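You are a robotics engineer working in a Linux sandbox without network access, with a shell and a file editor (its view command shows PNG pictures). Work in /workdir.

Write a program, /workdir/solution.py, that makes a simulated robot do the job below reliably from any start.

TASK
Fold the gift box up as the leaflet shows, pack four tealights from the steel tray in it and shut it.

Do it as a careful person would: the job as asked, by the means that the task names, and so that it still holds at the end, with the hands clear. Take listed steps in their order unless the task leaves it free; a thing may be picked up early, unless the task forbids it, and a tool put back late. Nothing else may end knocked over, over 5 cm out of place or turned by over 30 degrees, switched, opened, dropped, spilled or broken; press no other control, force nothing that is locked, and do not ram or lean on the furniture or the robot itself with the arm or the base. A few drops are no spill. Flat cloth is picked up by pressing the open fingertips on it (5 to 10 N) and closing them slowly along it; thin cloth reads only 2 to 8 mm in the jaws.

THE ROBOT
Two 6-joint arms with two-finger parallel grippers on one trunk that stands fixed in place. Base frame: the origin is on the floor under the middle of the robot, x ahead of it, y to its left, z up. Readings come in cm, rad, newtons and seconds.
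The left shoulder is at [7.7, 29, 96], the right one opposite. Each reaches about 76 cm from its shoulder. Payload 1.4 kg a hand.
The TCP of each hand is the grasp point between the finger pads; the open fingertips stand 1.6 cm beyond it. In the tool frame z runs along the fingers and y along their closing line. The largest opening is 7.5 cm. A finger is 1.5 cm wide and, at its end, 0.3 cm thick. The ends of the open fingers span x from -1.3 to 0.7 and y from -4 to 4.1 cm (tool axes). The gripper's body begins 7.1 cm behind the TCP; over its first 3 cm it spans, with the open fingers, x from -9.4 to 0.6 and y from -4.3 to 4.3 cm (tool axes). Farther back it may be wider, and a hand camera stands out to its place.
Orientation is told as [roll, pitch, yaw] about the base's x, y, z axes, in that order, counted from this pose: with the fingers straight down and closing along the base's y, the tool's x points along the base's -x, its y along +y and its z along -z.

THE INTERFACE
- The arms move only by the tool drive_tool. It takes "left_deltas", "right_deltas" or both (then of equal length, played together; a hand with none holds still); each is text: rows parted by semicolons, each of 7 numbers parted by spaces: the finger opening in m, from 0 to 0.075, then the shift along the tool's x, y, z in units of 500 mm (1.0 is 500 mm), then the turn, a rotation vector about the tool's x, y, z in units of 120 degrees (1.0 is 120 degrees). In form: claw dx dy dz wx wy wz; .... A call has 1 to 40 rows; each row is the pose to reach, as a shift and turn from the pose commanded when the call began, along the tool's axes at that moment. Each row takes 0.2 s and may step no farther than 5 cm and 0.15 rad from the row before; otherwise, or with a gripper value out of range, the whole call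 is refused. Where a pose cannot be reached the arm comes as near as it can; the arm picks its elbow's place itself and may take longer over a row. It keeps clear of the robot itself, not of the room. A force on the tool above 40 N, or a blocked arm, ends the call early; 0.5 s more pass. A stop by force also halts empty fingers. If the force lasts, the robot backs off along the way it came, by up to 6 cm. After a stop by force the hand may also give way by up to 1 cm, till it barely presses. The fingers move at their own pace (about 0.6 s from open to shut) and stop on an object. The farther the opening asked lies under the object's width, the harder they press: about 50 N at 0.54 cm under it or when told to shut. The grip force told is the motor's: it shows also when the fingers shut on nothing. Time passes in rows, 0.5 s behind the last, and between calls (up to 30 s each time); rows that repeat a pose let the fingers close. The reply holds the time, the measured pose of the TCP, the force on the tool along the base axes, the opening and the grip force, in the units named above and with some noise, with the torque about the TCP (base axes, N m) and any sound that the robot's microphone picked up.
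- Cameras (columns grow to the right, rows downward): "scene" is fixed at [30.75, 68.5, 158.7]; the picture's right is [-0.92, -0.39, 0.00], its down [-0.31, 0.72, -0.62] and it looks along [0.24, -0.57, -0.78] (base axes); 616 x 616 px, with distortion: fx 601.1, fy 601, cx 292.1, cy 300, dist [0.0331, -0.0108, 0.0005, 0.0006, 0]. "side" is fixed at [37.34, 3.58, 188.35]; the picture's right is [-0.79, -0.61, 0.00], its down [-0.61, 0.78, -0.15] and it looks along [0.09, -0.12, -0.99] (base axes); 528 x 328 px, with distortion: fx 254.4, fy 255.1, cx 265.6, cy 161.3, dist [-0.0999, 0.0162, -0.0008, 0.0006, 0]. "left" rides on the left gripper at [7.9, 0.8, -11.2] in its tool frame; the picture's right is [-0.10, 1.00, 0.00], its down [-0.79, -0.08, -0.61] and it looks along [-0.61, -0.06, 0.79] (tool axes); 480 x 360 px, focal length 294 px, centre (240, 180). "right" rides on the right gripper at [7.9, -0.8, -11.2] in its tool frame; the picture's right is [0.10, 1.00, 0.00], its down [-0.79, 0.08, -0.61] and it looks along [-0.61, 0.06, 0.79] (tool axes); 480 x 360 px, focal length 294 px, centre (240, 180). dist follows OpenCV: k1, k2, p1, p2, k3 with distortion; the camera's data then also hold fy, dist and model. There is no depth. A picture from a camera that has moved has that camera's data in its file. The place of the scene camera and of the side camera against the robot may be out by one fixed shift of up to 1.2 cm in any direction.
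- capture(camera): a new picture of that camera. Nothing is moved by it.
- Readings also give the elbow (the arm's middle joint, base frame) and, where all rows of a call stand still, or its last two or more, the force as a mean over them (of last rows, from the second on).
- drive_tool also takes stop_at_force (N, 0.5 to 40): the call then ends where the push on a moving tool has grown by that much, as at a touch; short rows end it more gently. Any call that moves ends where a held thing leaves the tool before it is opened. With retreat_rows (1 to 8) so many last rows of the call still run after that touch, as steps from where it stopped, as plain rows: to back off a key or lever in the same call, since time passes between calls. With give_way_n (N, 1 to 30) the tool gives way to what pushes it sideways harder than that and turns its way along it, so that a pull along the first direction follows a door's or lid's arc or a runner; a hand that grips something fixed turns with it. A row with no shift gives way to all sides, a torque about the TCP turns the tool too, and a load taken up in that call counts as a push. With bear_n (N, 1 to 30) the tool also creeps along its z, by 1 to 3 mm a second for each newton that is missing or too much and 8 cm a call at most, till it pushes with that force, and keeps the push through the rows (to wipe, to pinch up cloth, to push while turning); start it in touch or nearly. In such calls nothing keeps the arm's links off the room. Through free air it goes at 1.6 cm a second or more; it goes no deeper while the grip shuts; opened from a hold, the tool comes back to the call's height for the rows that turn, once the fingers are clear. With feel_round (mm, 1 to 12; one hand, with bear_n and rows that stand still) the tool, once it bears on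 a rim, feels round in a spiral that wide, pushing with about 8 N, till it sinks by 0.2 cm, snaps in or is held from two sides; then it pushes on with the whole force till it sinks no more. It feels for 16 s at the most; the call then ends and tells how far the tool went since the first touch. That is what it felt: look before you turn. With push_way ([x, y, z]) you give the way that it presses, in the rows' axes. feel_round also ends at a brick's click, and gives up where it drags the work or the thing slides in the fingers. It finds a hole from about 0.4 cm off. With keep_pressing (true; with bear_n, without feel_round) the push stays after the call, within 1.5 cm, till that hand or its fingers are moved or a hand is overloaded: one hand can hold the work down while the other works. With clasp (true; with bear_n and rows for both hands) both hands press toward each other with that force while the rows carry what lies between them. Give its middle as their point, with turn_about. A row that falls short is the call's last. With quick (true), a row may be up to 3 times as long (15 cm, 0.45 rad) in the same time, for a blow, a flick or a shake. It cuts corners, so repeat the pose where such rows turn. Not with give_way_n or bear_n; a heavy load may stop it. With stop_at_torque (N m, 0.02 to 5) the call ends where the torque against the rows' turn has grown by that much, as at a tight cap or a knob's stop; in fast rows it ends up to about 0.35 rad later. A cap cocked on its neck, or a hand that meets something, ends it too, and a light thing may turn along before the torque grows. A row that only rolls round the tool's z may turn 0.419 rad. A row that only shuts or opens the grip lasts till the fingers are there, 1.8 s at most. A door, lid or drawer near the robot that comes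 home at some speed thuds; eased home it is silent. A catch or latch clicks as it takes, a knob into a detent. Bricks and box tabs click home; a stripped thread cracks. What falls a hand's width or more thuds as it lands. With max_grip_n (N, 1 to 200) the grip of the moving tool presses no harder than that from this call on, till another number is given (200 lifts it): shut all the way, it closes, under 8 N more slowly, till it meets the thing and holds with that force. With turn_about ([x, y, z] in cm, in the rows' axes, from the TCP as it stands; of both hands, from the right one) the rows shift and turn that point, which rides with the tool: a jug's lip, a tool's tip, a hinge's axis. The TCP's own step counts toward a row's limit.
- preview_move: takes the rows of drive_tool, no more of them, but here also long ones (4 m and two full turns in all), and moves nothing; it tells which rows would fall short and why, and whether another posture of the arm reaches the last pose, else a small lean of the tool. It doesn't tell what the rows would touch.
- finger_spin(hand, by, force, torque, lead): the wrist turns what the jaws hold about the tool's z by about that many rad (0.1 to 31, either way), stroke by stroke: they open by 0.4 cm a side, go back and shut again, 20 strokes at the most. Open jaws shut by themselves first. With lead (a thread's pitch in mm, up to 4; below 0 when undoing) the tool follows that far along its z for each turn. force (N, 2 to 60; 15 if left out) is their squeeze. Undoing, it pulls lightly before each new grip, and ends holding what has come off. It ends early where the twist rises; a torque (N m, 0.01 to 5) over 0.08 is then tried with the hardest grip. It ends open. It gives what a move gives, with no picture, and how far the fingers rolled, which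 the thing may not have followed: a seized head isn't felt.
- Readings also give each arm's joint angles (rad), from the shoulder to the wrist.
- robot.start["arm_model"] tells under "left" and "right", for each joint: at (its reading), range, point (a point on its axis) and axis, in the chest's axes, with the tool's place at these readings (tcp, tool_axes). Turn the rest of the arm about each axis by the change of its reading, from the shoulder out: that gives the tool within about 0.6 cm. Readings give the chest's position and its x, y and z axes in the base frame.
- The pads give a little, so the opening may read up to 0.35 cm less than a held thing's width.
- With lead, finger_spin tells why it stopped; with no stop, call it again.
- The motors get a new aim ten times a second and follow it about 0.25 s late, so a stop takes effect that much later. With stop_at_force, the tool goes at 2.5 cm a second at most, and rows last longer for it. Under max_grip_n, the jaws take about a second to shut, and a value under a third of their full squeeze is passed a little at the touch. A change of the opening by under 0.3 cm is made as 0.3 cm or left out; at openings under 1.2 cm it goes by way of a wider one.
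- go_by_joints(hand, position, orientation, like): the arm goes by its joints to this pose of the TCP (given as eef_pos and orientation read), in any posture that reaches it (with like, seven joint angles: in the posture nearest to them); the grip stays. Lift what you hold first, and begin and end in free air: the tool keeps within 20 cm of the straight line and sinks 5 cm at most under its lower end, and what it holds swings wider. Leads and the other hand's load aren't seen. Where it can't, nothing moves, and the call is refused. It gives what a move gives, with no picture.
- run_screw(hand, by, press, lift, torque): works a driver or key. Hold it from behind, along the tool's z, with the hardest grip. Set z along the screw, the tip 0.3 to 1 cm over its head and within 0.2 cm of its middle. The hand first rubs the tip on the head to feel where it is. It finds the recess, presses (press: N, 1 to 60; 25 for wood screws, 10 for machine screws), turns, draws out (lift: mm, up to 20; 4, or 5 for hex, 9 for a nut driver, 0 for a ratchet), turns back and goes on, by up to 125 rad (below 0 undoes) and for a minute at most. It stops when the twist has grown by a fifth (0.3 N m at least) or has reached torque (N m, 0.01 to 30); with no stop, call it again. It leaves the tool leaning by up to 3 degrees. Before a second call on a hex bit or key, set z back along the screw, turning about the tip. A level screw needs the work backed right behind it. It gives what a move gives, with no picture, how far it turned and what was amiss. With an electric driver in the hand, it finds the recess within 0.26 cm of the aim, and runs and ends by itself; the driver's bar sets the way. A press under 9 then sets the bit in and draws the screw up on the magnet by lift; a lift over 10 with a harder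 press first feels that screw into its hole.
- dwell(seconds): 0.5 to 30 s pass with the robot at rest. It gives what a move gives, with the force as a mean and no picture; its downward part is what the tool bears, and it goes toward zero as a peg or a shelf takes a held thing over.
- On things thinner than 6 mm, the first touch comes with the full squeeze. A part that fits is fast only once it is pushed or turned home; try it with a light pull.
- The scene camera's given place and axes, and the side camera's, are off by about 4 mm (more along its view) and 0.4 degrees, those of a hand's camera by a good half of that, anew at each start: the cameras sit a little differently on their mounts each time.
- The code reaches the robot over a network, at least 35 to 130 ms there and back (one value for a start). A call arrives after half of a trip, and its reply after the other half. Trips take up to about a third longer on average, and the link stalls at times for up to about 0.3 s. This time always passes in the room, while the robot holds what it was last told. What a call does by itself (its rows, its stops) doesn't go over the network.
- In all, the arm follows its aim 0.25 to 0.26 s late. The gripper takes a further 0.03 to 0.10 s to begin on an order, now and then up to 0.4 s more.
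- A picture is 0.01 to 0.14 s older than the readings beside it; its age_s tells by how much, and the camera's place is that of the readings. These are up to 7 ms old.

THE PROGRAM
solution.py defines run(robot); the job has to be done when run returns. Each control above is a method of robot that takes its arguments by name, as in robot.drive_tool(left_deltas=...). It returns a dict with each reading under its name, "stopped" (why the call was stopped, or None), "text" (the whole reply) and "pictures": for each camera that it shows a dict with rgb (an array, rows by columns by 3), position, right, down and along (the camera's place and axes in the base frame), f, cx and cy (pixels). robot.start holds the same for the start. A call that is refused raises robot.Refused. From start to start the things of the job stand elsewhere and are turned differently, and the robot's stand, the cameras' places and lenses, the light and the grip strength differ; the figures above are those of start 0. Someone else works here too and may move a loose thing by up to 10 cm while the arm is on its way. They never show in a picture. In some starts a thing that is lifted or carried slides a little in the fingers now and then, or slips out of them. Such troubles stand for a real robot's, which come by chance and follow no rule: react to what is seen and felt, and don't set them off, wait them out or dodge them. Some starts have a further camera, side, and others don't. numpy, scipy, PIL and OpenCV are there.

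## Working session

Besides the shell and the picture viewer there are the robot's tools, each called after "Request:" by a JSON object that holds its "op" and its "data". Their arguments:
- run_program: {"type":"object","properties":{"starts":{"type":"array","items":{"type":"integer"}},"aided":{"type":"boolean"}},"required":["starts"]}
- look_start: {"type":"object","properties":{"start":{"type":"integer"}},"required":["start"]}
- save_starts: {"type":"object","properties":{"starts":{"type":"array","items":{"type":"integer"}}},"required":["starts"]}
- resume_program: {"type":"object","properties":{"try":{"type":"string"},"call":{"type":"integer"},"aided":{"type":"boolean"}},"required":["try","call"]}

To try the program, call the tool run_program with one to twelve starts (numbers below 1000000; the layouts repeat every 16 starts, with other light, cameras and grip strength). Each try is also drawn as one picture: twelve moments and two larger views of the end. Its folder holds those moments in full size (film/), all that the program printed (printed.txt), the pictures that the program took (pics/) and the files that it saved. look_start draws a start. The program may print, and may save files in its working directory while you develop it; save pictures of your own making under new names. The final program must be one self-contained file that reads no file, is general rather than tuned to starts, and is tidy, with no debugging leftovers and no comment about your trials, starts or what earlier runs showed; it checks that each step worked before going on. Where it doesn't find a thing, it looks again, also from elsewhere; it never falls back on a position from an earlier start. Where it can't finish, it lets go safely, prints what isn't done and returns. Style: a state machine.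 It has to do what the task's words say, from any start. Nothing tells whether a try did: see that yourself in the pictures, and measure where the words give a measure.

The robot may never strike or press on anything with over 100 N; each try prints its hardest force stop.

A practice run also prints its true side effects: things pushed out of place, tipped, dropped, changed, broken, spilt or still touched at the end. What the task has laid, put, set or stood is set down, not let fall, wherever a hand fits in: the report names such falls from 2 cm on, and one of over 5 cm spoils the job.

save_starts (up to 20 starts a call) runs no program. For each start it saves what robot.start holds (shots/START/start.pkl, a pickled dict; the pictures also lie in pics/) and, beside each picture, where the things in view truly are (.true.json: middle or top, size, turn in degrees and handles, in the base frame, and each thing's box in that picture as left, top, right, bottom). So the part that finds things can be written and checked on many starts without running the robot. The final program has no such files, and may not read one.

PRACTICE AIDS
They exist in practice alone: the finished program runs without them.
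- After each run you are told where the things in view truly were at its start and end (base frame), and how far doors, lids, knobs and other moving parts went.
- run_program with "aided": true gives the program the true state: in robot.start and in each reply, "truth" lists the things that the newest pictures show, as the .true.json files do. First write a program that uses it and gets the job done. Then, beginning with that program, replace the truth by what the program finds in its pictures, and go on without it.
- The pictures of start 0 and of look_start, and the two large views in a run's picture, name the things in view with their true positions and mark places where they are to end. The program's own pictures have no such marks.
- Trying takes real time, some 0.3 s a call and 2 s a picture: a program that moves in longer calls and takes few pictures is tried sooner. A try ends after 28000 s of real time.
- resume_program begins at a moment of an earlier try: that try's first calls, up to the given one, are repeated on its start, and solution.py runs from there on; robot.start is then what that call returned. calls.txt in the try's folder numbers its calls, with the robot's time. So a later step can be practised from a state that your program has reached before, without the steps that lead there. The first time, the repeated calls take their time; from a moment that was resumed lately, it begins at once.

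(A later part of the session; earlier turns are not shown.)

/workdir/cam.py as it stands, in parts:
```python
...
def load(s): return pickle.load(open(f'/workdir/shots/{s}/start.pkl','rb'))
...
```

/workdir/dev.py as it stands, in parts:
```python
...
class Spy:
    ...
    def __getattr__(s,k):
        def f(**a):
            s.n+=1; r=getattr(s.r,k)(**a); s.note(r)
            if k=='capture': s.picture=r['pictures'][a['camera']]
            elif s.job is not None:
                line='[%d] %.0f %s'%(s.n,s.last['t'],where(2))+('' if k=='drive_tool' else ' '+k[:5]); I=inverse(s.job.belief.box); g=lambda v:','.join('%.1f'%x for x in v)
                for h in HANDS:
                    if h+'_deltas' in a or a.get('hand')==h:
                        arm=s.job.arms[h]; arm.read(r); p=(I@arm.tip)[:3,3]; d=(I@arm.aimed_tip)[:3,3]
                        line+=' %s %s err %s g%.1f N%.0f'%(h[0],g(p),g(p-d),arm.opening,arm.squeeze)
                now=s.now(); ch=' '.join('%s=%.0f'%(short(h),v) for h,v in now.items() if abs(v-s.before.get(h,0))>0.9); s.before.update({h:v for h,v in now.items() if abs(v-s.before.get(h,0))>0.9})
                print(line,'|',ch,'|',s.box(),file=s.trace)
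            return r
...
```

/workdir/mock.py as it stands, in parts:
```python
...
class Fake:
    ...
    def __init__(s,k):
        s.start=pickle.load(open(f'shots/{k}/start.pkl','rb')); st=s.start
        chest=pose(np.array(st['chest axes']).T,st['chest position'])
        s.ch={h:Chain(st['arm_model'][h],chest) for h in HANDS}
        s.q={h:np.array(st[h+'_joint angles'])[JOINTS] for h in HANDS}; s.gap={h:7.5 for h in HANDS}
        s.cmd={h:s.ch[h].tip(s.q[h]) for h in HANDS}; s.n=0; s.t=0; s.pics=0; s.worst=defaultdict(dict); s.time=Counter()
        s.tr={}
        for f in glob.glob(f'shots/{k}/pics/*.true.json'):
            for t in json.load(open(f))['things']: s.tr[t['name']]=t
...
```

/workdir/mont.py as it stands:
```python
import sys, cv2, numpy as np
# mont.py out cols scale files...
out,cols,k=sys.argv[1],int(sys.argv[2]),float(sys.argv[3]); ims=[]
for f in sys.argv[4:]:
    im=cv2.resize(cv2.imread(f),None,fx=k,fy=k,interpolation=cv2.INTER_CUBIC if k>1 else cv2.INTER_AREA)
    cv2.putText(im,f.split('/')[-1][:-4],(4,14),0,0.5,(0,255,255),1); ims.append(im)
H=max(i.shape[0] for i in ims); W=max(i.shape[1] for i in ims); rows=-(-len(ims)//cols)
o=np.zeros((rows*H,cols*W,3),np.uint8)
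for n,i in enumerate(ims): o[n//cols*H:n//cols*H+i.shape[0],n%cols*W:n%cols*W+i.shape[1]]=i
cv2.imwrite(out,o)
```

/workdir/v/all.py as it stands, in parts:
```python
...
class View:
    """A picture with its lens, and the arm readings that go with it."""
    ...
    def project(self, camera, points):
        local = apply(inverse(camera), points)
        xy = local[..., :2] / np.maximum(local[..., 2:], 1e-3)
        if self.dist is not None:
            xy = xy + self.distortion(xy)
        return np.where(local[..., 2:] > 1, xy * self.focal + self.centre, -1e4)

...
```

```bash
cd /workdir; for s in 0 2 4 5 8 14; do echo "#### $s"; cat runs/064_start$s/log.txt | cut -c1-200; done
```

```text
#### 0
== find_things (call 0, t 0, real 0)
[3] survey/<genexpr> sc 243/203 x1 box -1.2 -0.1 0 z0.2 |
[4] survey/<genexpr> si 0/170 x2 LOST box -1.2 -0.1 0 z0.2 |
[5] survey/<genexpr> le 198/169 x1 box 0.0 0.1 1 z0.8 |
[6] survey/<genexpr> ri 126/124 x1 box -0.0 -0.2 1 z0.6 |
== move_tray_aside (call 6, t 2, real 10)
[10] tray [ 48.71 -22.96] true ([49.0, -22.2], -171.0)
[12] tray [ 47.71 -22.46] true ([49.0, -22.2], -171.0)
== move_tray_aside (call 18, t 23, real 30)
[21] tray [ 45.  -41.5] true ([45.9, -41.1], -157.0)
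[23] tray [ 45.5 -41. ] true ([45.9, -41.1], -157.0)
== move_tray_aside (call 29, t 35, real 45)
[32] tray [ 44.5 -45. ] true ([45.4, -44.1], -156.0)
== raise_first_side (call 32, t 37, real 48)
[35] fold_up le 101/94 x1 box 0.4 -0.2 1 z0.4 |
[37] fold_up le 80/84 x1 box 0.5 -0.3 1 z0.4 |
[45] fold_up le 80/80 x1 box 0.8 -0.4 -1 z0.4 | s+=9~4(12)
[54] fold_up le 77/81 x1 box 0.8 -0.6 -1 z0.5 | s+=20~3(19)
[63] fold_up le 76/81 x1 box 0.8 -0.5 -0 z0.5 | s+=25~3(24)
[74] fold_up le 78/80 x1 box 0.9 -0.7 -1 z0.5 | s+=34~3(29)
[86] fold_up le 75/80 x1 box 0.8 -0.6 -0 z0.5 | s+=64~2(62)
   [92] fold_up/flatten !! ['stopped in row 3 (left hand): the arm was blocked (hand on something outside)']
TROUBLE Stopped stopped in row 3 (left hand): the arm was blocked (hand on something outside); the commanded pose is now the measured one in raise_first_side/raise_side/fold_up
== raise_first_side (call 94, t 142, real 199)
[96] fold_up le 91/88 x1 box 0.6 -0.6 -1 z0.5 |
[98] fold_up le 75/80 x1 box 0.7 -0.6 -1 z0.4 |
[109] fold_up le 85/88 x1 box -0.3 -0.8 -0 z0.5 | s+=86~1(71)*
== bring_box (call 109, t 162, real 225)
[113] carry le 59/121 x2 LOST box -0.3 -0.8 -0 z0.5 | s+=86~1(71)*
TROUBLE Lost the box is not where it was in bring_box/carry/look
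[117] survey/<genexpr> sc 168/251 x2 box -0.2 -0.6 2 z0.5 | s+=86~1(71)* be+=-9~1(-1)*
[118] survey/<genexpr> si 0/152 x2 LOST box -0.2 -0.6 2 z0.5 | s+=86~1(71)* be+=-9~1(-1)*
[119] survey/<genexpr> le 181/190 x1 box -0.2 -0.8 2 z0.6 | s+=86~1(71)* be+=-9~1(-1)*
[120] survey/<genexpr> ri 169/143 x1 box -0.2 -0.7 2 z0.7 | s+=85~1(71)* be+=-9~1(-1)*
== bring_box (call 120, t 170, real 237)
[124] carry le 59/125 x2 LOST box -0.2 -0.7 2 z0.7 | s+=85~1(71)* be+=-9~1(-1)*
TROUBLE Lost the box is not where it was in bring_box/carry/look
[128] survey/<genexpr> sc 169/223 x2 box -0.2 -0.7 2 z0.6 | s+=85~1(71)* be+=-10~1(-1)*
[129] survey/<genexpr> si 0/151 x2 LOST box -0.2 -0.7 2 z0.6 | s+=85~1(71)* be+=-10~1(-1)*
[130] survey/<genexpr> le 178/187 x1 box -0.0 -0.8 2 z0.7 | s+=85~1(71)* be+=-10~1(-1)*
[131] survey/<genexpr> ri 169/143 x1 box -0.0 -0.7 2 z0.7 | s+=85~1(71)* be+=-9~1(-1)*
== bring_box (call 131, t 180, real 250)
[135] carry le 59/125 x2 LOST box -0.0 -0.7 2 z0.7 | s+=85~1(71)* be+=-9~1(-1)*
TROUBLE Lost the box is not where it was in bring_box/carry/look
END bring_box call 135 t 185 real 255 bk=0 fr=0 in=-0 be-=0 fe-=0 w-=0 s-=0 lid=-0 fl=0 be+=-1 fe+=-1 w+=0 s+=71 rim=-0 | 52.8 27.2 -169
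#### 2
== find_things (call 0, t 0, real 0)
[3] survey/<genexpr> sc 224/204 x1 box 1.2 0.4 1 z0.4 |
[4] survey/<genexpr> si 166/164 x1 box 0.6 0.4 0 z0.3 |
[5] survey/<genexpr> le 69/55 x1 box 0.6 0.4 0 z0.4 |
[6] survey/<genexpr> ri 46/40 x1 box 0.5 0.3 0 z0.4 |
== move_tray_aside (call 6, t 2, real 10)
[10] tray [ 35.67 -32.38] true ([35.5, -32.5], -104.0)
[12] tray [ 35.17 -32.88] true ([35.5, -32.5], -104.0)
== move_tray_aside (call 19, t 22, real 30)
[22] tray [ 36.17 -44.  ] true ([36.2, -42.9], -105.0)
== raise_first_side (call 22, t 23, real 32)
[25] fold_up le 88/97 x1 box 0.8 0.3 0 z0.1 |
[27] fold_up le 80/84 x1 box 0.8 0.3 0 z-0.1 |
[35] fold_up le 80/84 x1 box 0.5 0.3 1 z-0.1 | s+=12~4(15)
[43] fold_up le 72/83 x2 box 0.1 0.4 1 z-0.1 | s+=7~3(8)
[50] fold_up le 82/87 x1 box 0.8 0.1 0 z-0.1 |
[61] fold_up le 66/79 x14 box 0.3 -0.1 0 z-0.1 | s+=14~4(24)*
[70] fold_up le 66/85 x14 box 0.4 -0.1 0 z-0.1 | s+=9~4(10)
[81] fold_up le 65/80 x14 box 0.6 -0.2 -0 z-0.2 | s+=25~3(27)
   [89] fold_up/pinch !! ['stopped in row 2 (left hand): the force on the tool passed its limit at 40 N (the readings are from after the stop)']
TROUBLE Stopped stopped in row 2 (left hand): the force on the tool passed its limit at 40 N (the readings are from after the stop); the commanded pose is now the measured one in raise_first_side/rais
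== raise_first_side (call 91, t 134, real 198)
[93] fold_up le 65/83 x14 box 0.5 -0.3 0 z-0.2 | s+=29~3(34)
[95] fold_up le 65/86 x2 box 0.5 -0.1 0 z-0.4 |
[107] fold_up le 81/92 x7 box 2.1 0.1 0 z-0.5 | s+=90~1(69)*
== bring_box (call 107, t 158, real 231)
[111] carry le 79/111 x2 box 2.1 0.3 0 z-0.5 | s+=90~1(69)*
[121] carry le 90/98 x1 box 2.0 0.1 -0 z-0.8 | s+=76~2(69)*
== bring_box (call 121, t 177, real 261)
== raise_second_side (call 121, t 177, real 261)
[124] fold_up ri 83/138 x2 LOST box 2.0 0.1 -0 z-0.8 | s+=76~2(69)*
TROUBLE Lost the box is not where it was in raise_second_side/raise_side/fold_up
[128] survey/<genexpr> sc 313/227 x1 box 1.3 0.5 1 z-0.8 | s+=72~1(69?)
[129] survey/<genexpr> si 195/157 x1 box 1.3 0.6 1 z-0.8 |
[130] survey/<genexpr> le 103/86 x1 box 1.5 0.4 1 z-0.6 |
[131] survey/<genexpr> ri 85/71 x1 box 1.6 0.4 1 z-0.5 |
== raise_second_side (call 131, t 184, real 273)
[134] fold_up ri 104/142 x2 box 1.2 -0.0 1 z-0.5 |
[136] fold_up ri 75/134 x2 LOST box 1.2 -0.0 1 z-0.5 |
TROUBLE Lost the box is not where it was in raise_second_side/raise_side/fold_up
[141] survey/<genexpr> sc 309/227 x1 box 1.2 -0.0 1 z-0.5 |
[142] survey/<genexpr> si 195/157 x1 box 1.2 -0.0 1 z-0.5 |
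[143] survey/<genexpr> le 103/85 x1 box 1.2 -0.0 1 z-0.5 |
[144] survey/<genexpr> ri 87/72 x1 box 1.2 0.0 1 z-0.5 |
== raise_second_side (call 144, t 195, real 289)
[147] fold_up ri 124/145 x1 box 1.1 -0.0 1 z-0.5 |
[149] fold_up ri 69/134 x2 LOST box 1.1 -0.0 1 z-0.5 |
TROUBLE Lost the box is not where it was in raise_second_side/raise_side/fold_up
END raise_second_side call 149 t 200 real 295 bk=-0 fr=0 in=-0 be-=0 fe-=0 w-=0 s-=0 lid=0 fl=0 be+=0 fe+=0 w+=1 s+=69 rim=-0 | 34.3 -4.2 0
#### 4
== find_things (call 0, t 0, real 0)
[3] survey/<genexpr> sc 145/151 x1 box -0.3 0.2 0 z0.7 |
[4] survey/<genexpr> si 223/179 x1 box -0.4 -0.1 -0 z0.4 |
[5] survey/<genexpr> le 108/86 x1 box -0.1 0.2 0 z0.4 |
[6] survey/<genexpr> ri 97/77 x1 box 0.0 -0.2 0 z0.5 |
== move_tray_aside (call 6, t 2, real 7)
[10] tray [ 35.65 -34.36] true ([35.7, -35.3], -139.0)
[12] tray [ 37.15 -34.86] true ([35.7, -35.3], -139.0)
== move_tray_aside (call 18, t 21, real 27)
[21] tray [ 34.65 -43.5 ] true ([34.6, -44.5], -139.0)
== raise_first_side (call 21, t 23, real 29)
[24] fold_up le 134/141 x1 box 0.7 -0.5 0 z0.2 |
[26] fold_up le 99/128 x2 box 0.7 -0.5 0 z0.1 |
[34] fold_up le 98/124 x14 box 0.4 -0.5 0 z0.1 | s-=8~4(13)
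[42] fold_up le 98/121 x14 box 0.4 -0.5 0 z0.1 | s-=11~4(19)*
[53] fold_up le 96/119 x14 box 0.5 -0.5 0 z0.0 | s-=24~3(28)
[65] fold_up le 95/116 x14 box 0.3 -0.3 0 z0.0 | s-=36~2(38)
[72] fold_up le 76/123 x14 box 0.8 -0.6 -0 z0.1 | s-=42~3(38)
[84] fold_up le 98/117 x14 box 0.7 -0.4 -0 z0.1 | s-=63~2(61)
[95] fold_up le 101/122 x14 box 0.7 -0.5 -0 z0.1 | s-=72~2(71)
[106] fold_up le 106/123 x1 box 0.6 -0.5 0 z0.1 | s-=77~1(77)
TROUBLE Failed the side- does not stay up in raise_first_side/raise_side/fold_up
== raise_first_side (call 119, t 189, real 273)
[121] fold_up le 138/139 x1 box 0.6 -0.4 -1 z0.1 | s-=82~1(80)
[123] fold_up le 80/126 x2 box 0.6 -0.5 -1 z0.0 |
== bring_box (call 123, t 191, real 276)
[127] carry le 95/134 x2 box 0.6 -0.6 -1 z-0.0 |
[137] carry le 132/128 x1 box 0.7 -1.0 -0 z-0.1 |
== bring_box (call 137, t 209, real 303)
== raise_second_side (call 137, t 209, real 303)
[139] fold_up le 112/128 x1 box 0.8 -0.7 -0 z-0.0 |
[141] fold_up le 56/118 x2 LOST box 0.8 -0.7 -0 z-0.0 |
TROUBLE Lost the box is not where it was in raise_second_side/raise_side/fold_up
[146] survey/<genexpr> sc 180/144 x1 box 1.1 -0.4 0 z-0.0 |
[147] survey/<genexpr> si 243/200 x1 box 1.0 -0.4 0 z0.0 |
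[148] survey/<genexpr> le 100/84 x1 box 1.0 -0.4 0 z-0.0 |
[149] survey/<genexpr> ri 123/100 x1 box 1.1 -0.4 0 z-0.0 |
== raise_second_side (call 149, t 217, real 314)
[152] fold_up le 104/138 x2 box 1.0 -0.4 0 z0.0 |
[154] fold_up le 68/120 x2 LOST box 1.0 -0.4 0 z0.0 |
TROUBLE Lost the box is not where it was in raise_second_side/raise_side/fold_up
[159] survey/<genexpr> sc 180/144 x1 box 1.0 -0.4 0 z0.1 |
[160] survey/<genexpr> si 244/200 x1 box 1.0 -0.4 0 z0.1 |
[161] survey/<genexpr> le 99/84 x1 box 1.0 -0.4 0 z0.1 |
[162] survey/<genexpr> ri 123/98 x1 box 1.0 -0.3 0 z0.1 |
== raise_second_side (call 162, t 227, real 327)
[165] fold_up le 105/138 x2 box 1.0 -0.3 0 z0.1 |
[167] fold_up le 64/120 x2 LOST box 0.9 -0.3 0 z0.1 |
TROUBLE Lost the box is not where it was in raise_second_side/raise_side/fold_up
END raise_second_side call 167 t 233 real 332 bk=-0 fr=1 in=0 be-=-2 fe-=-2 w-=0 s-=80 lid=0 fl=0 be+=0 fe+=1 w+=0 s+=0 rim=1 | 39.4 5.6 -180
#### 5
== find_things (call 0, t 0, real 0)
[3] survey/<genexpr> sc 211/208 x1 box 0.4 -0.9 1 z0.2 |
[4] survey/<genexpr> si 214/183 x1 box 0.5 -1.3 0 z0.0 |
[5] survey/<genexpr> le 114/92 x1 box -0.0 -1.0 0 z-0.3 |
[6] survey/<genexpr> ri 58/46 x1 box 0.1 -0.6 0 z-0.2 |
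== move_tray_aside (call 6, t 2, real 7)
[10] tray [ 36.63 -14.43] true ([36.9, -13.6], -159.0)
[12] tray [ 36.63 -13.93] true ([36.9, -13.6], -159.0)
   [17] move_tray_aside/slide_tray !! ['the right forearm leant on something, up to 8 N']
   [18] move_tray_aside/slide_tray !! ['the right forearm leant on something, up to 47 N', 'stopped in row 7 (right hand): the arm was blocked (forearm on something outside)']
TROUBLE Stopped stopped in row 7 (right hand): the arm was blocked (forearm on something outside); the commanded pose is now the measured one in move_tray_aside/slide_tray/move
   [19] recover/let_go !! ['the right forearm leant on something, up to 31 N']
   [20] let_go/rise !! ['the right forearm leant on something, up to 44 N', 'stopped in row 4 (right hand): the arm was blocked (forearm on something outside)']
TROUBLE Stopped stopped in row 4 (right hand): the arm was blocked (forearm on something outside); the commanded pose is now the measured one in recover/let_go/rise
   [22] let_go/rise !! ['the right forearm leant on something, up to 28 N']
== move_tray_aside (call 22, t 28, real 36)
   [23] approach/swing !! ['the right forearm leant on something, up to 51 N', 'stopped (right hand): the arm was blocked']
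   [24] locate_tray/approach !! ['the right forearm leant on something, up to 9 N']
[25] tray None true ([37.0, -43.1], -159.0)
   [26] approach/swing !! ['the right forearm leant on something, up to 4 N']
[28] tray None true ([37.0, -43.1], -159.0)
[31] tray None true ([37.0, -43.1], -159.0)
[34] tray None true ([37.0, -43.1], -159.0)
TROUBLE Failed the tray is not to be seen in move_tray_aside/locate_tray
== move_tray_aside (call 35, t 38, real 51)
[38] tray None true ([37.0, -43.1], -159.0)
[41] tray None true ([37.0, -43.1], -159.0)
[44] tray None true ([37.0, -43.1], -159.0)
[47] tray None true ([37.0, -43.1], -159.0)
TROUBLE Failed the tray is not to be seen in move_tray_aside/locate_tray
END move_tray_aside call 47 t 46 real 62 bk=-0 fr=-0 in=0 be-=0 fe-=-0 w-=0 s-=0 lid=0 fl=0 be+=0 fe+=-0 w+=0 s+=0 rim=-0 | 29.9 38.0 -162
#### 8
== find_things (call 0, t 0, real 0)
[3] survey/<genexpr> sc 235/208 x1 box -0.3 -1.0 -0 z-0.0 |
[4] survey/<genexpr> si 205/180 x1 box -0.4 -0.7 -0 z0.1 |
[5] survey/<genexpr> le 175/149 x1 box 0.2 -0.1 -0 z0.4 |
[6] survey/<genexpr> ri 108/115 x1 box 0.3 -0.1 -0 z0.4 |
== move_tray_aside (call 6, t 2, real 9)
[10] tray [ 49.18 -22.12] true ([48.9, -22.2], -130.0)
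[12] tray [ 49.68 -22.12] true ([48.9, -22.2], -130.0)
   [19] move_tray_aside/slide_tray !! ['the right forearm leant on something, up to 11 N', 'stopped in row 7 (right hand): the arm was blocked']
TROUBLE Stopped stopped in row 7 (right hand): the arm was blocked; the commanded pose is now the measured one in move_tray_aside/slide_tray/move
   [21] let_go/rise !! ['the right forearm leant on something, up to 9 N']
== move_tray_aside (call 21, t 25, real 31)
[24] tray None true ([44.7, -43.2], -129.0)
[27] tray None true ([44.7, -43.2], -129.0)
[30] tray None true ([44.7, -43.2], -129.0)
[33] tray None true ([44.7, -43.2], -129.0)
TROUBLE Failed the tray is not to be seen in move_tray_aside/locate_tray
== move_tray_aside (call 34, t 34, real 43)
[37] tray None true ([44.7, -43.2], -129.0)
[40] tray None true ([44.7, -43.2], -129.0)
[43] tray None true ([44.7, -43.2], -129.0)
[46] tray None true ([44.7, -43.2], -129.0)
TROUBLE Failed the tray is not to be seen in move_tray_aside/locate_tray
== move_tray_aside (call 47, t 42, real 54)
[50] tray None true ([44.7, -43.2], -129.0)
[53] tray None true ([44.7, -43.2], -129.0)
[56] tray None true ([44.7, -43.2], -129.0)
[59] tray None true ([44.7, -43.2], -129.0)
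TROUBLE Failed the tray is not to be seen in move_tray_aside/locate_tray
END move_tray_aside call 59 t 50 real 65 bk=-0 fr=-0 in=0 fe-=-0 s-=0 lid=0 fl=0 be+=0 fe+=-0 w+=0 s+=-0 rim=-0 | 49.7 36.2 -156
#### 14
== find_things (call 0, t 0, real 0)
[3] survey/<genexpr> sc 263/210 x1 box -0.2 -0.3 0 z-0.3 |
[4] survey/<genexpr> si 174/141 x1 box -0.3 -0.6 0 z-0.1 |
[5] survey/<genexpr> le 127/101 x1 box -0.6 -0.2 0 z-0.2 |
[6] survey/<genexpr> ri 75/60 x1 box -0.2 -0.1 0 z-0.1 |
== move_tray_aside (call 6, t 2, real 9)
[10] tray [ 42.19 -10.87] true ([41.9, -10.8], -33.0)
[12] tray [ 43.19 -10.37] true ([41.9, -10.8], -33.0)
== move_tray_aside (call 17, t 23, real 30)
   [18] approach/swing !! ['the right forearm leant on something, up to 24 N', 'stopped (right hand): the arm was blocked']
   [19] locate_tray/approach !! ['the right forearm leant on something, up to 5 N']
[20] tray [ 42.19 -44.5 ] true ([41.4, -44.4], -34.0)
== raise_first_side (call 20, t 25, real 33)
[23] fold_up le 99/97 x1 box -1.8 -0.3 1 z0.1 |
[25] fold_up le 81/84 x1 box -2.2 -0.1 1 z0.4 |
[33] fold_up le 80/84 x1 box -2.1 -0.1 1 z0.4 |
[41] fold_up le 80/84 x1 box -2.1 -0.1 0 z0.4 |
[49] fold_up le 81/84 x1 box -2.2 -0.1 0 z0.4 |
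[56] fold_up le 80/84 x1 box -2.1 -0.1 0 z0.4 |
[63] fold_up le 80/83 x1 box -2.1 -0.1 1 z0.4 |
[71] fold_up le 78/82 x1 box -2.2 -0.0 1 z0.5 |
[79] fold_up le 79/83 x1 box -2.1 -0.0 -0 z0.5 |
[86] fold_up le 80/83 x1 box -2.1 -0.1 -0 z0.5 |
TROUBLE Failed the side+ does not stay up in raise_first_side/raise_side/fold_up
== raise_first_side (call 95, t 163, real 226)
[97] fold_up le 85/79 x1 box -2.5 -0.2 0 z0.5 |
[99] fold_up le 64/70 x1 box -2.4 -0.2 0 z0.4 |
[107] fold_up le 72/72 x1 box -2.3 0.1 0 z0.4 |
[115] fold_up le 68/71 x1 box -2.1 0.2 0 z0.4 | s+=6~4(14)*
[125] fold_up le 70/71 x1 box -2.2 0.1 0 z0.4 | s+=16~4(19)
[134] fold_up le 66/68 x1 box -2.2 0.1 1 z0.4 | s+=25~3(25)
[144] fold_up le 64/68 x1 box -2.3 0.2 -1 z0.3 | s+=38~2(34)
   [154] pinch/release !! ['stopped in row 1 (left hand): the force on the tool passed its limit at 58 N (the readings are from after the stop)']
TROUBLE Stopped stopped in row 1 (left hand): the force on the tool passed its limit at 58 N (the readings are from after the stop); the commanded pose is now the measured one in raise_first_side/rais
== raise_first_side (call 156, t 267, real 378)
[158] fold_up le 76/80 x1 box -2.2 -0.1 1 z0.3 | s+=68~2(67)
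[160] fold_up le 76/80 x1 box -2.3 -0.2 0 z0.4 |
   [169] fold_up/flatten !! ['stopped in row 1 (left hand): the force on the tool passed its limit at 40 N (the readings are from after the stop)']
TROUBLE Stopped stopped in row 1 (left hand): the force on the tool passed its limit at 40 N (the readings are from after the stop); the commanded pose is now the measured one in raise_first_side/rais
== raise_first_side (call 171, t 284, real 404)
[173] fold_up le 87/94 x1 box -3.2 0.0 0 z0.4 | s+=85~1(72)*
[175] fold_up le 81/87 x1 box -3.3 -0.1 0 z0.5 | s+=85~1(72)*
== bring_box (call 175, t 287, real 408)
[179] carry le 35/89 x2 LOST box -3.3 -0.1 0 z0.5 | s+=85~1(72)*
TROUBLE Lost the box is not where it was in bring_box/carry/look
END bring_box call 179 t 291 real 411 bk=-0 fr=0 in=-0 be-=0 fe-=0 w-=0 s-=0 lid=0 fl=0 be+=-1 fe+=-1 w+=0 s+=72 rim=-0 | 46.3 43.2 165
```

View /workdir/runs/064_start5/film.png

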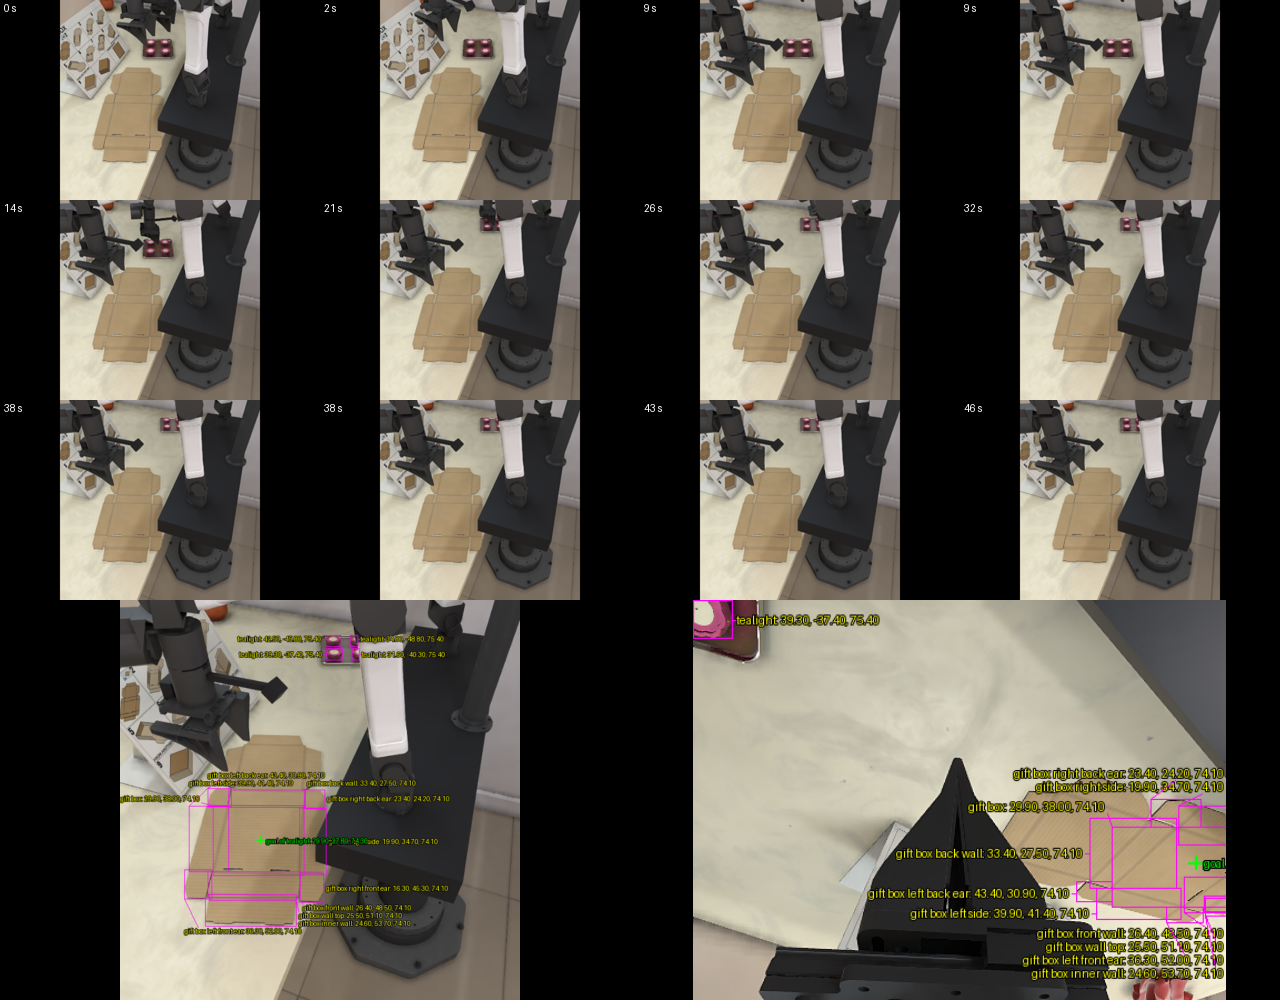

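```bash
cd /workdir; python3 mont.py v/m.png 4 0.6 shots/{0,1,2,3,4,5,6,7,8,9,10,11,12,13,14,15}/pics/000_scene.png; python3 - <<'E'
import json,glob
for k in range(16):
    tr={}
    for f in glob.glob(f'/workdir/shots/{k}/pics/*.true.json'):
        for t in json.load(open(f))['things']: tr[t['name']]=t
    print(k,[(n,t.get('centre'),t.get('size'),t.get('yaw')) for n,t in tr.items() if not n.startswith(('gift box','tealight','steel'))])
E
grep -h -o "leaflet middle[^;]*" -r runs/*/printed.txt | sort | uniq
```

```text
0 [('leaflet', [48.0, -64.4, 125.3], [42.0, 19.3, 26.5], -180.0)]
1 []
2 [('leaflet', [61.3, 8.7, 87.3], [42.0, 19.3, 26.5], -106.0)]
3 []
4 []
5 []
6 []
7 [('leaflet', [48.0, -69.4, 125.3], [42.0, 19.3, 26.5], -180.0)]
8 []
9 [('leaflet', [53.0, -69.4, 125.3], [42.0, 19.3, 26.5], -180.0)]
10 []
11 []
12 []
13 [('leaflet', [43.0, -59.4, 125.3], [42.0, 19.3, 26.5], -180.0)]
14 [('leaflet', [43.0, -59.4, 125.3], [42.0, 19.3, 26.5], -180.0)]
15 []
```

View /workdir/v/m.png

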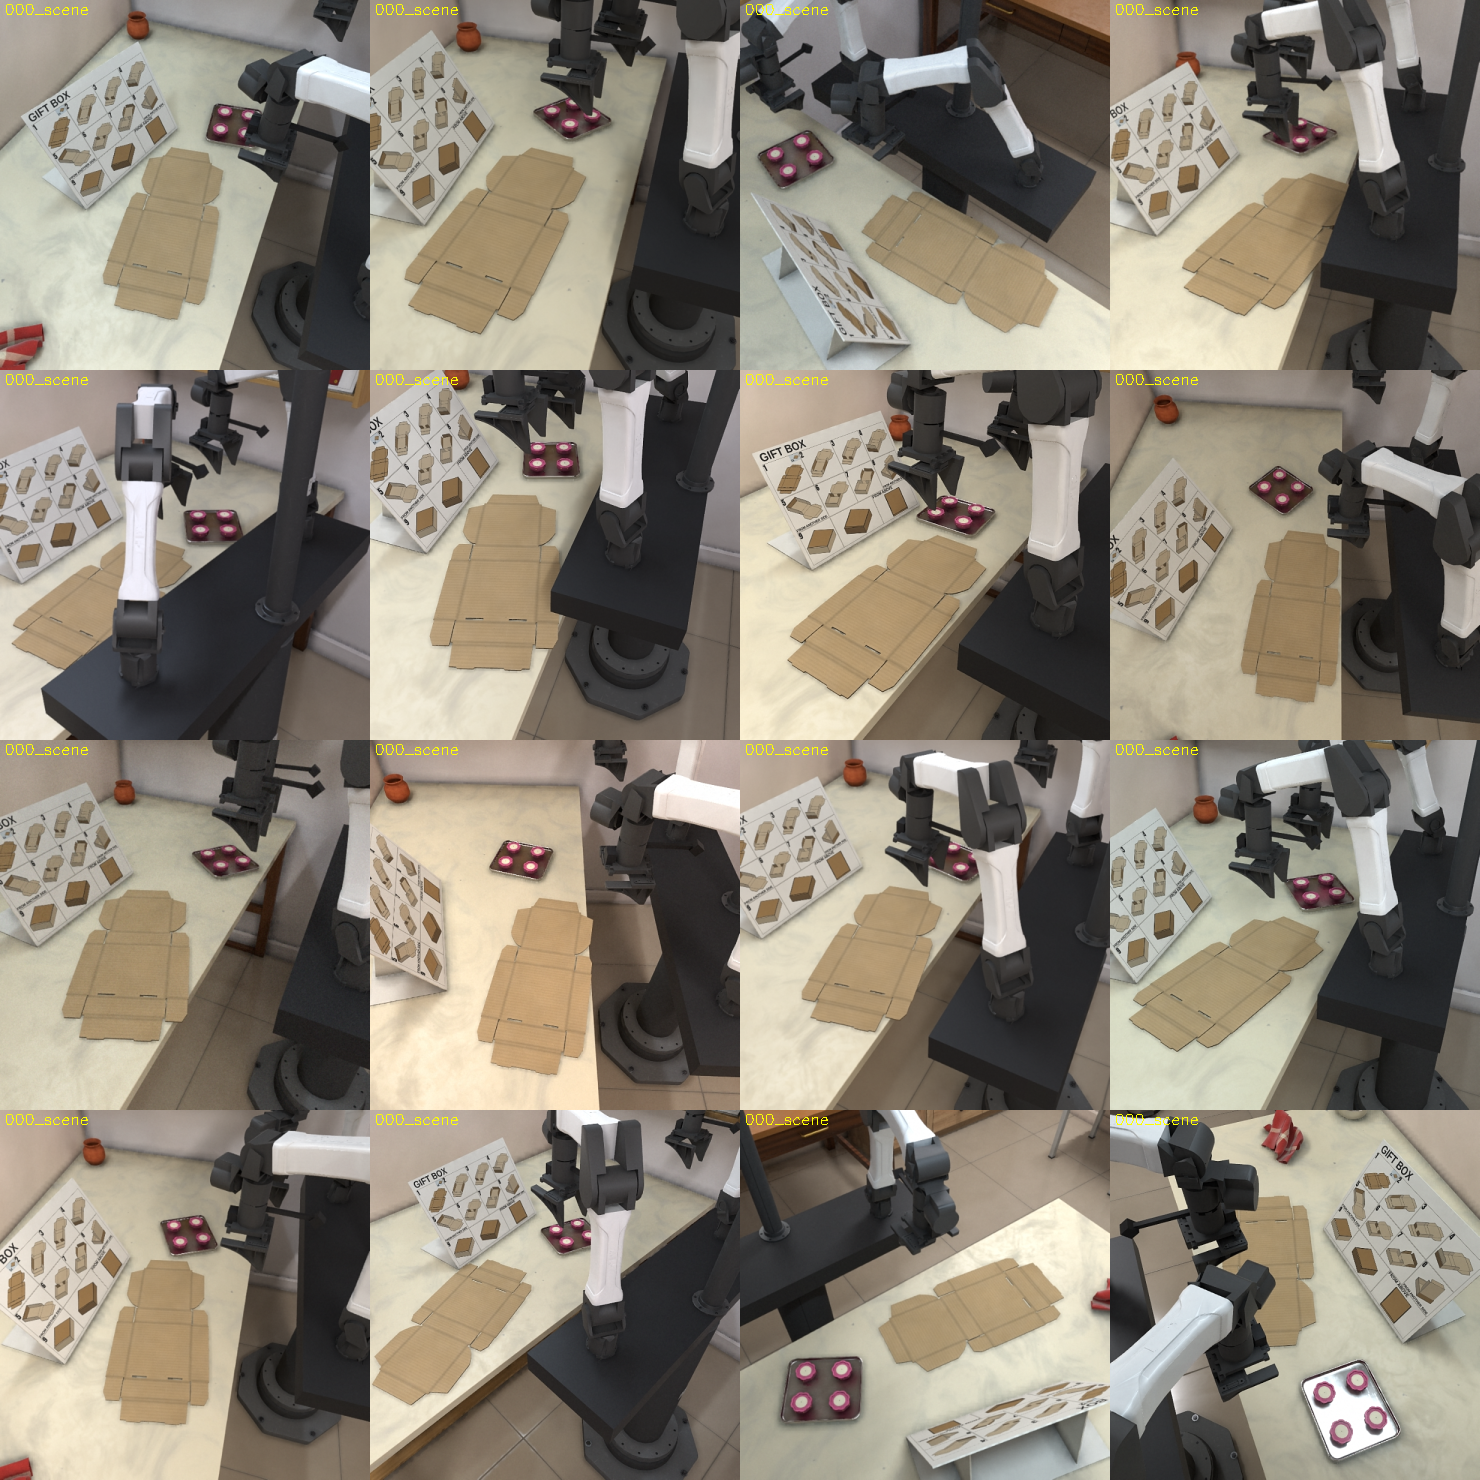

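```bash
cd /workdir; ls shots/*/pics/000_side.png | wc -l; for k in 0 1 2 3 4 5 6 7 8 9 10 11 12 13 14 15; do [ -f shots/$k/pics/000_side.png ] && cp shots/$k/pics/000_side.png v/side$k.png; done; python3 mont.py v/m.png 3 1.0 $(ls v/side*.png | sort -V)
```

```text
16
```

View /workdir/v/m.png

```text
read_image /workdir/v/m.png failed: ret.returncode=1, ret.stderr=b'convert: the picture is 6000x8640 pixels; each side may be at most 4096\n'
```

```bash
cd /workdir; python3 - <<'E'
import cv2,json
for k in range(16):
    im=cv2.imread(f'v/side{k}.png'); j=json.load(open(f'shots/{k}/pics/000_side.json')); print(k,im.shape,j['position'],j['along'],j['f'])
    s=480/im.shape[1]; cv2.imwrite(f'v/side{k}.png',cv2.resize(im,None,fx=s,fy=s,interpolation=cv2.INTER_AREA))
E
python3 mont.py v/m.png 4 1.0 $(ls v/side*.png | sort -V)
```

```text
0 (328, 528, 3) [37.34, 3.58, 188.35] [0.0894, -0.115, -0.9893] 254.4
1 (328, 528, 3) [56.63, 27.15, 177.39] [-0.1917, -0.1564, -0.9689] 316.1
2 (328, 528, 3) [-0.37, 48.21, 210.2] [0.2159, -0.3033, -0.9281] 373.0
3 (328, 528, 3) [63.96, 12.07, 175.37] [-0.3532, -0.0636, -0.9334] 369.8
4 (328, 528, 3) [35.74, 2.57, 180.21] [0.0065, -0.0955, -0.9954] 308.5
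5 (328, 528, 3) [64.51, 20.22, 210.46] [-0.2972, -0.0386, -0.954] 407.7
6 (328, 528, 3) [59.65, 39.22, 209.35] [-0.1559, -0.152, -0.976] 407.7
7 (328, 528, 3) [79.25, -26.69, 181.34] [-0.3252, 0.289, -0.9004] 325.7
8 (328, 528, 3) [7.76, 27.44, 212.47] [0.2588, -0.1491, -0.9543] 407.7
9 (328, 528, 3) [22.58, -7.99, 184.76] [0.3024, -0.0183, -0.953] 404.7
10 (328, 528, 3) [31.23, 31.44, 178.93] [0.0997, -0.2839, -0.9537] 292.1
11 (328, 528, 3) [-2.62, 46.4, 205.78] [0.2548, -0.2647, -0.9301] 407.7
12 (328, 528, 3) [29.47, 16.06, 176.11] [0.1778, -0.0327, -0.9835] 401.5
13 (328, 528, 3) [-2.35, 21.4, 223.98] [0.2968, -0.095, -0.9502] 407.7
14 (328, 528, 3) [5.42, 42.13, 215.66] [0.2186, -0.2094, -0.9531] 407.7
15 (328, 528, 3) [10.4, 12.02, 209.65] [0.2822, 0.0334, -0.9588] 407.7
```

View /workdir/v/m.png

```text
read_image /workdir/v/m.png failed: ret.returncode=1, ret.stderr=b'convert: the picture is 8000x7200 pixels; each side may be at most 4096\n'
```

```bash
cd /workdir; ls v/side*.png; python3 mont.py v/m.png 4 1.0 v/side{0,1,2,3,4,5,6,7,8,9,10,11,12,13,14,15}.png
```

```text
v/side.png
v/side0.png
v/side1.png
v/side10.png
v/side11.png
v/side12.png
v/side13.png
v/side14.png
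v/side15.png
v/side2.png
v/side3.png
v/side4.png
v/side5.png
v/side6.png
v/side7.png
v/side8.png
v/side9.png
```

View /workdir/v/m.png

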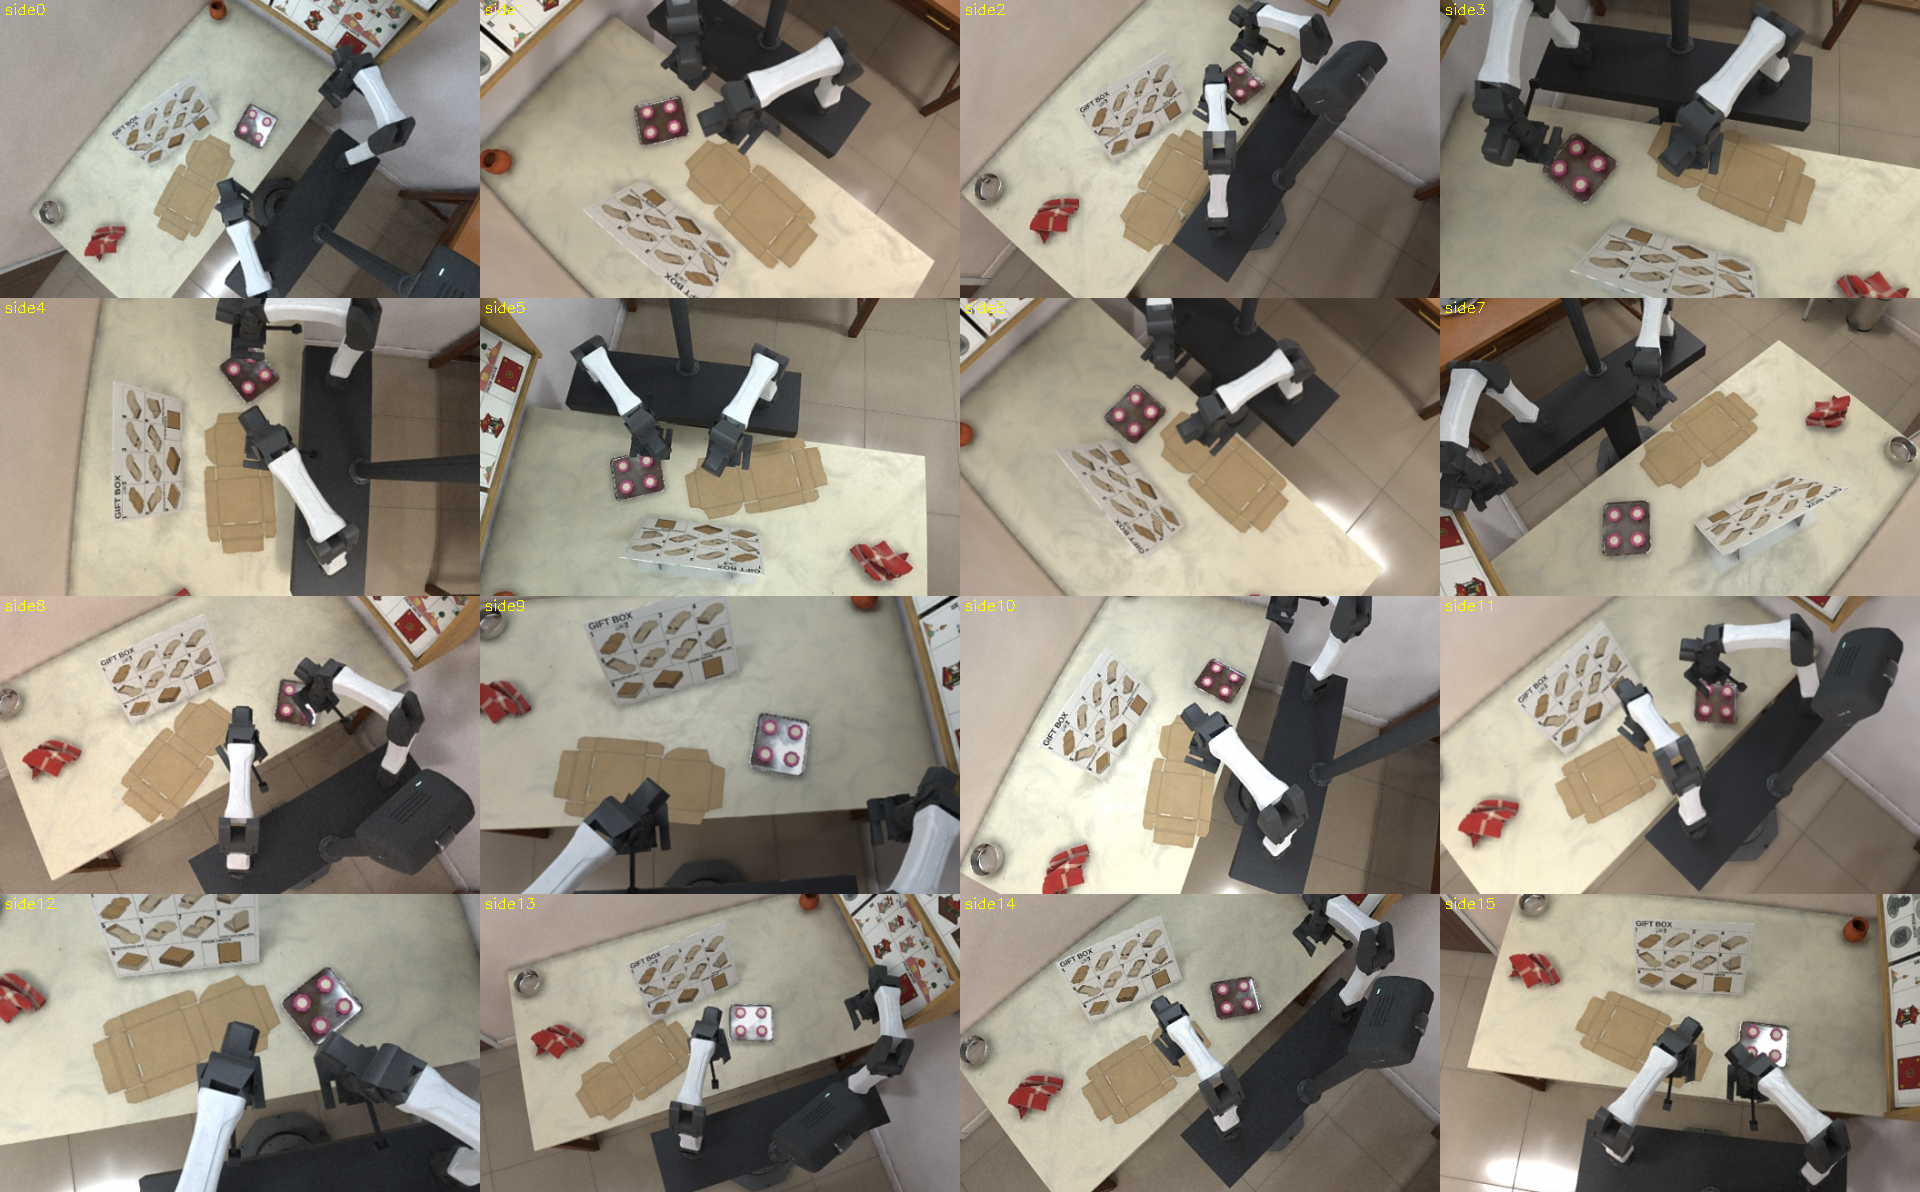

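```bash
cd /workdir; cat > t_shelf.py <<'E'
from dev import *
import json
ims=[]
for k in (0,5,8,13,14,15,1,6,11):
    s=pickle.load(open(f'shots/{k}/start.pkl','rb')); v=View('side',s['pictures']['side'],{},{})
    x,y=np.meshgrid(np.arange(80,-10,-0.25),np.arange(-80,-30,0.25)); g=np.dstack([x,y,np.full_like(x,111.5)])
    p=v.project(v.told,g).astype(np.float32); im=cv2.remap(v.rgb[:,:,::-1].copy(),p[...,0],p[...,1],cv2.INTER_LINEAR)
    for yy in range(-70,-30,5): cv2.line(im,(0,(yy+80)*4),(14,(yy+80)*4),(0,0,255)); cv2.putText(im,str(yy),(16,(yy+80)*4+4),0,.35,(0,0,255))
    for xx in range(0,80,10): cv2.putText(im,'|'+str(xx),((80-xx)*4,195),0,.35,(255,0,0))
    cv2.putText(im,str(k),(320,20),0,.6,(0,255,255),2); ims.append(im)
cv2.imwrite('v/m.png',np.vstack([np.hstack(ims[i:i+3]) for i in (0,3,6)]))
E
python3 t_shelf.py; grep -E '^\[(15|16|17|18)\]' runs/064_start5/trace.txt
```

```text
[15] 14 slide_tray/settle r 10.1,50.8,3.8 err 0.1,-0.0,-0.1 g0.0 N40 |  | 29.9 38.0 -162
[16] 16 move_tray_aside/slide_tray r 10.3,50.9,0.6 err 0.4,0.0,0.2 g0.0 N39 |  | 29.9 38.0 -162
[17] 20 move_tray_aside/slide_tray r 19.8,79.3,0.6 err 0.0,-0.9,0.2 g0.0 N39 |  | 29.9 38.0 -162
[18] 22 move_tray_aside/slide_tray r 24.1,75.4,4.1 err 4.4,-4.3,-8.5 g0.0 N40 |  | 29.9 38.0 -162
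```

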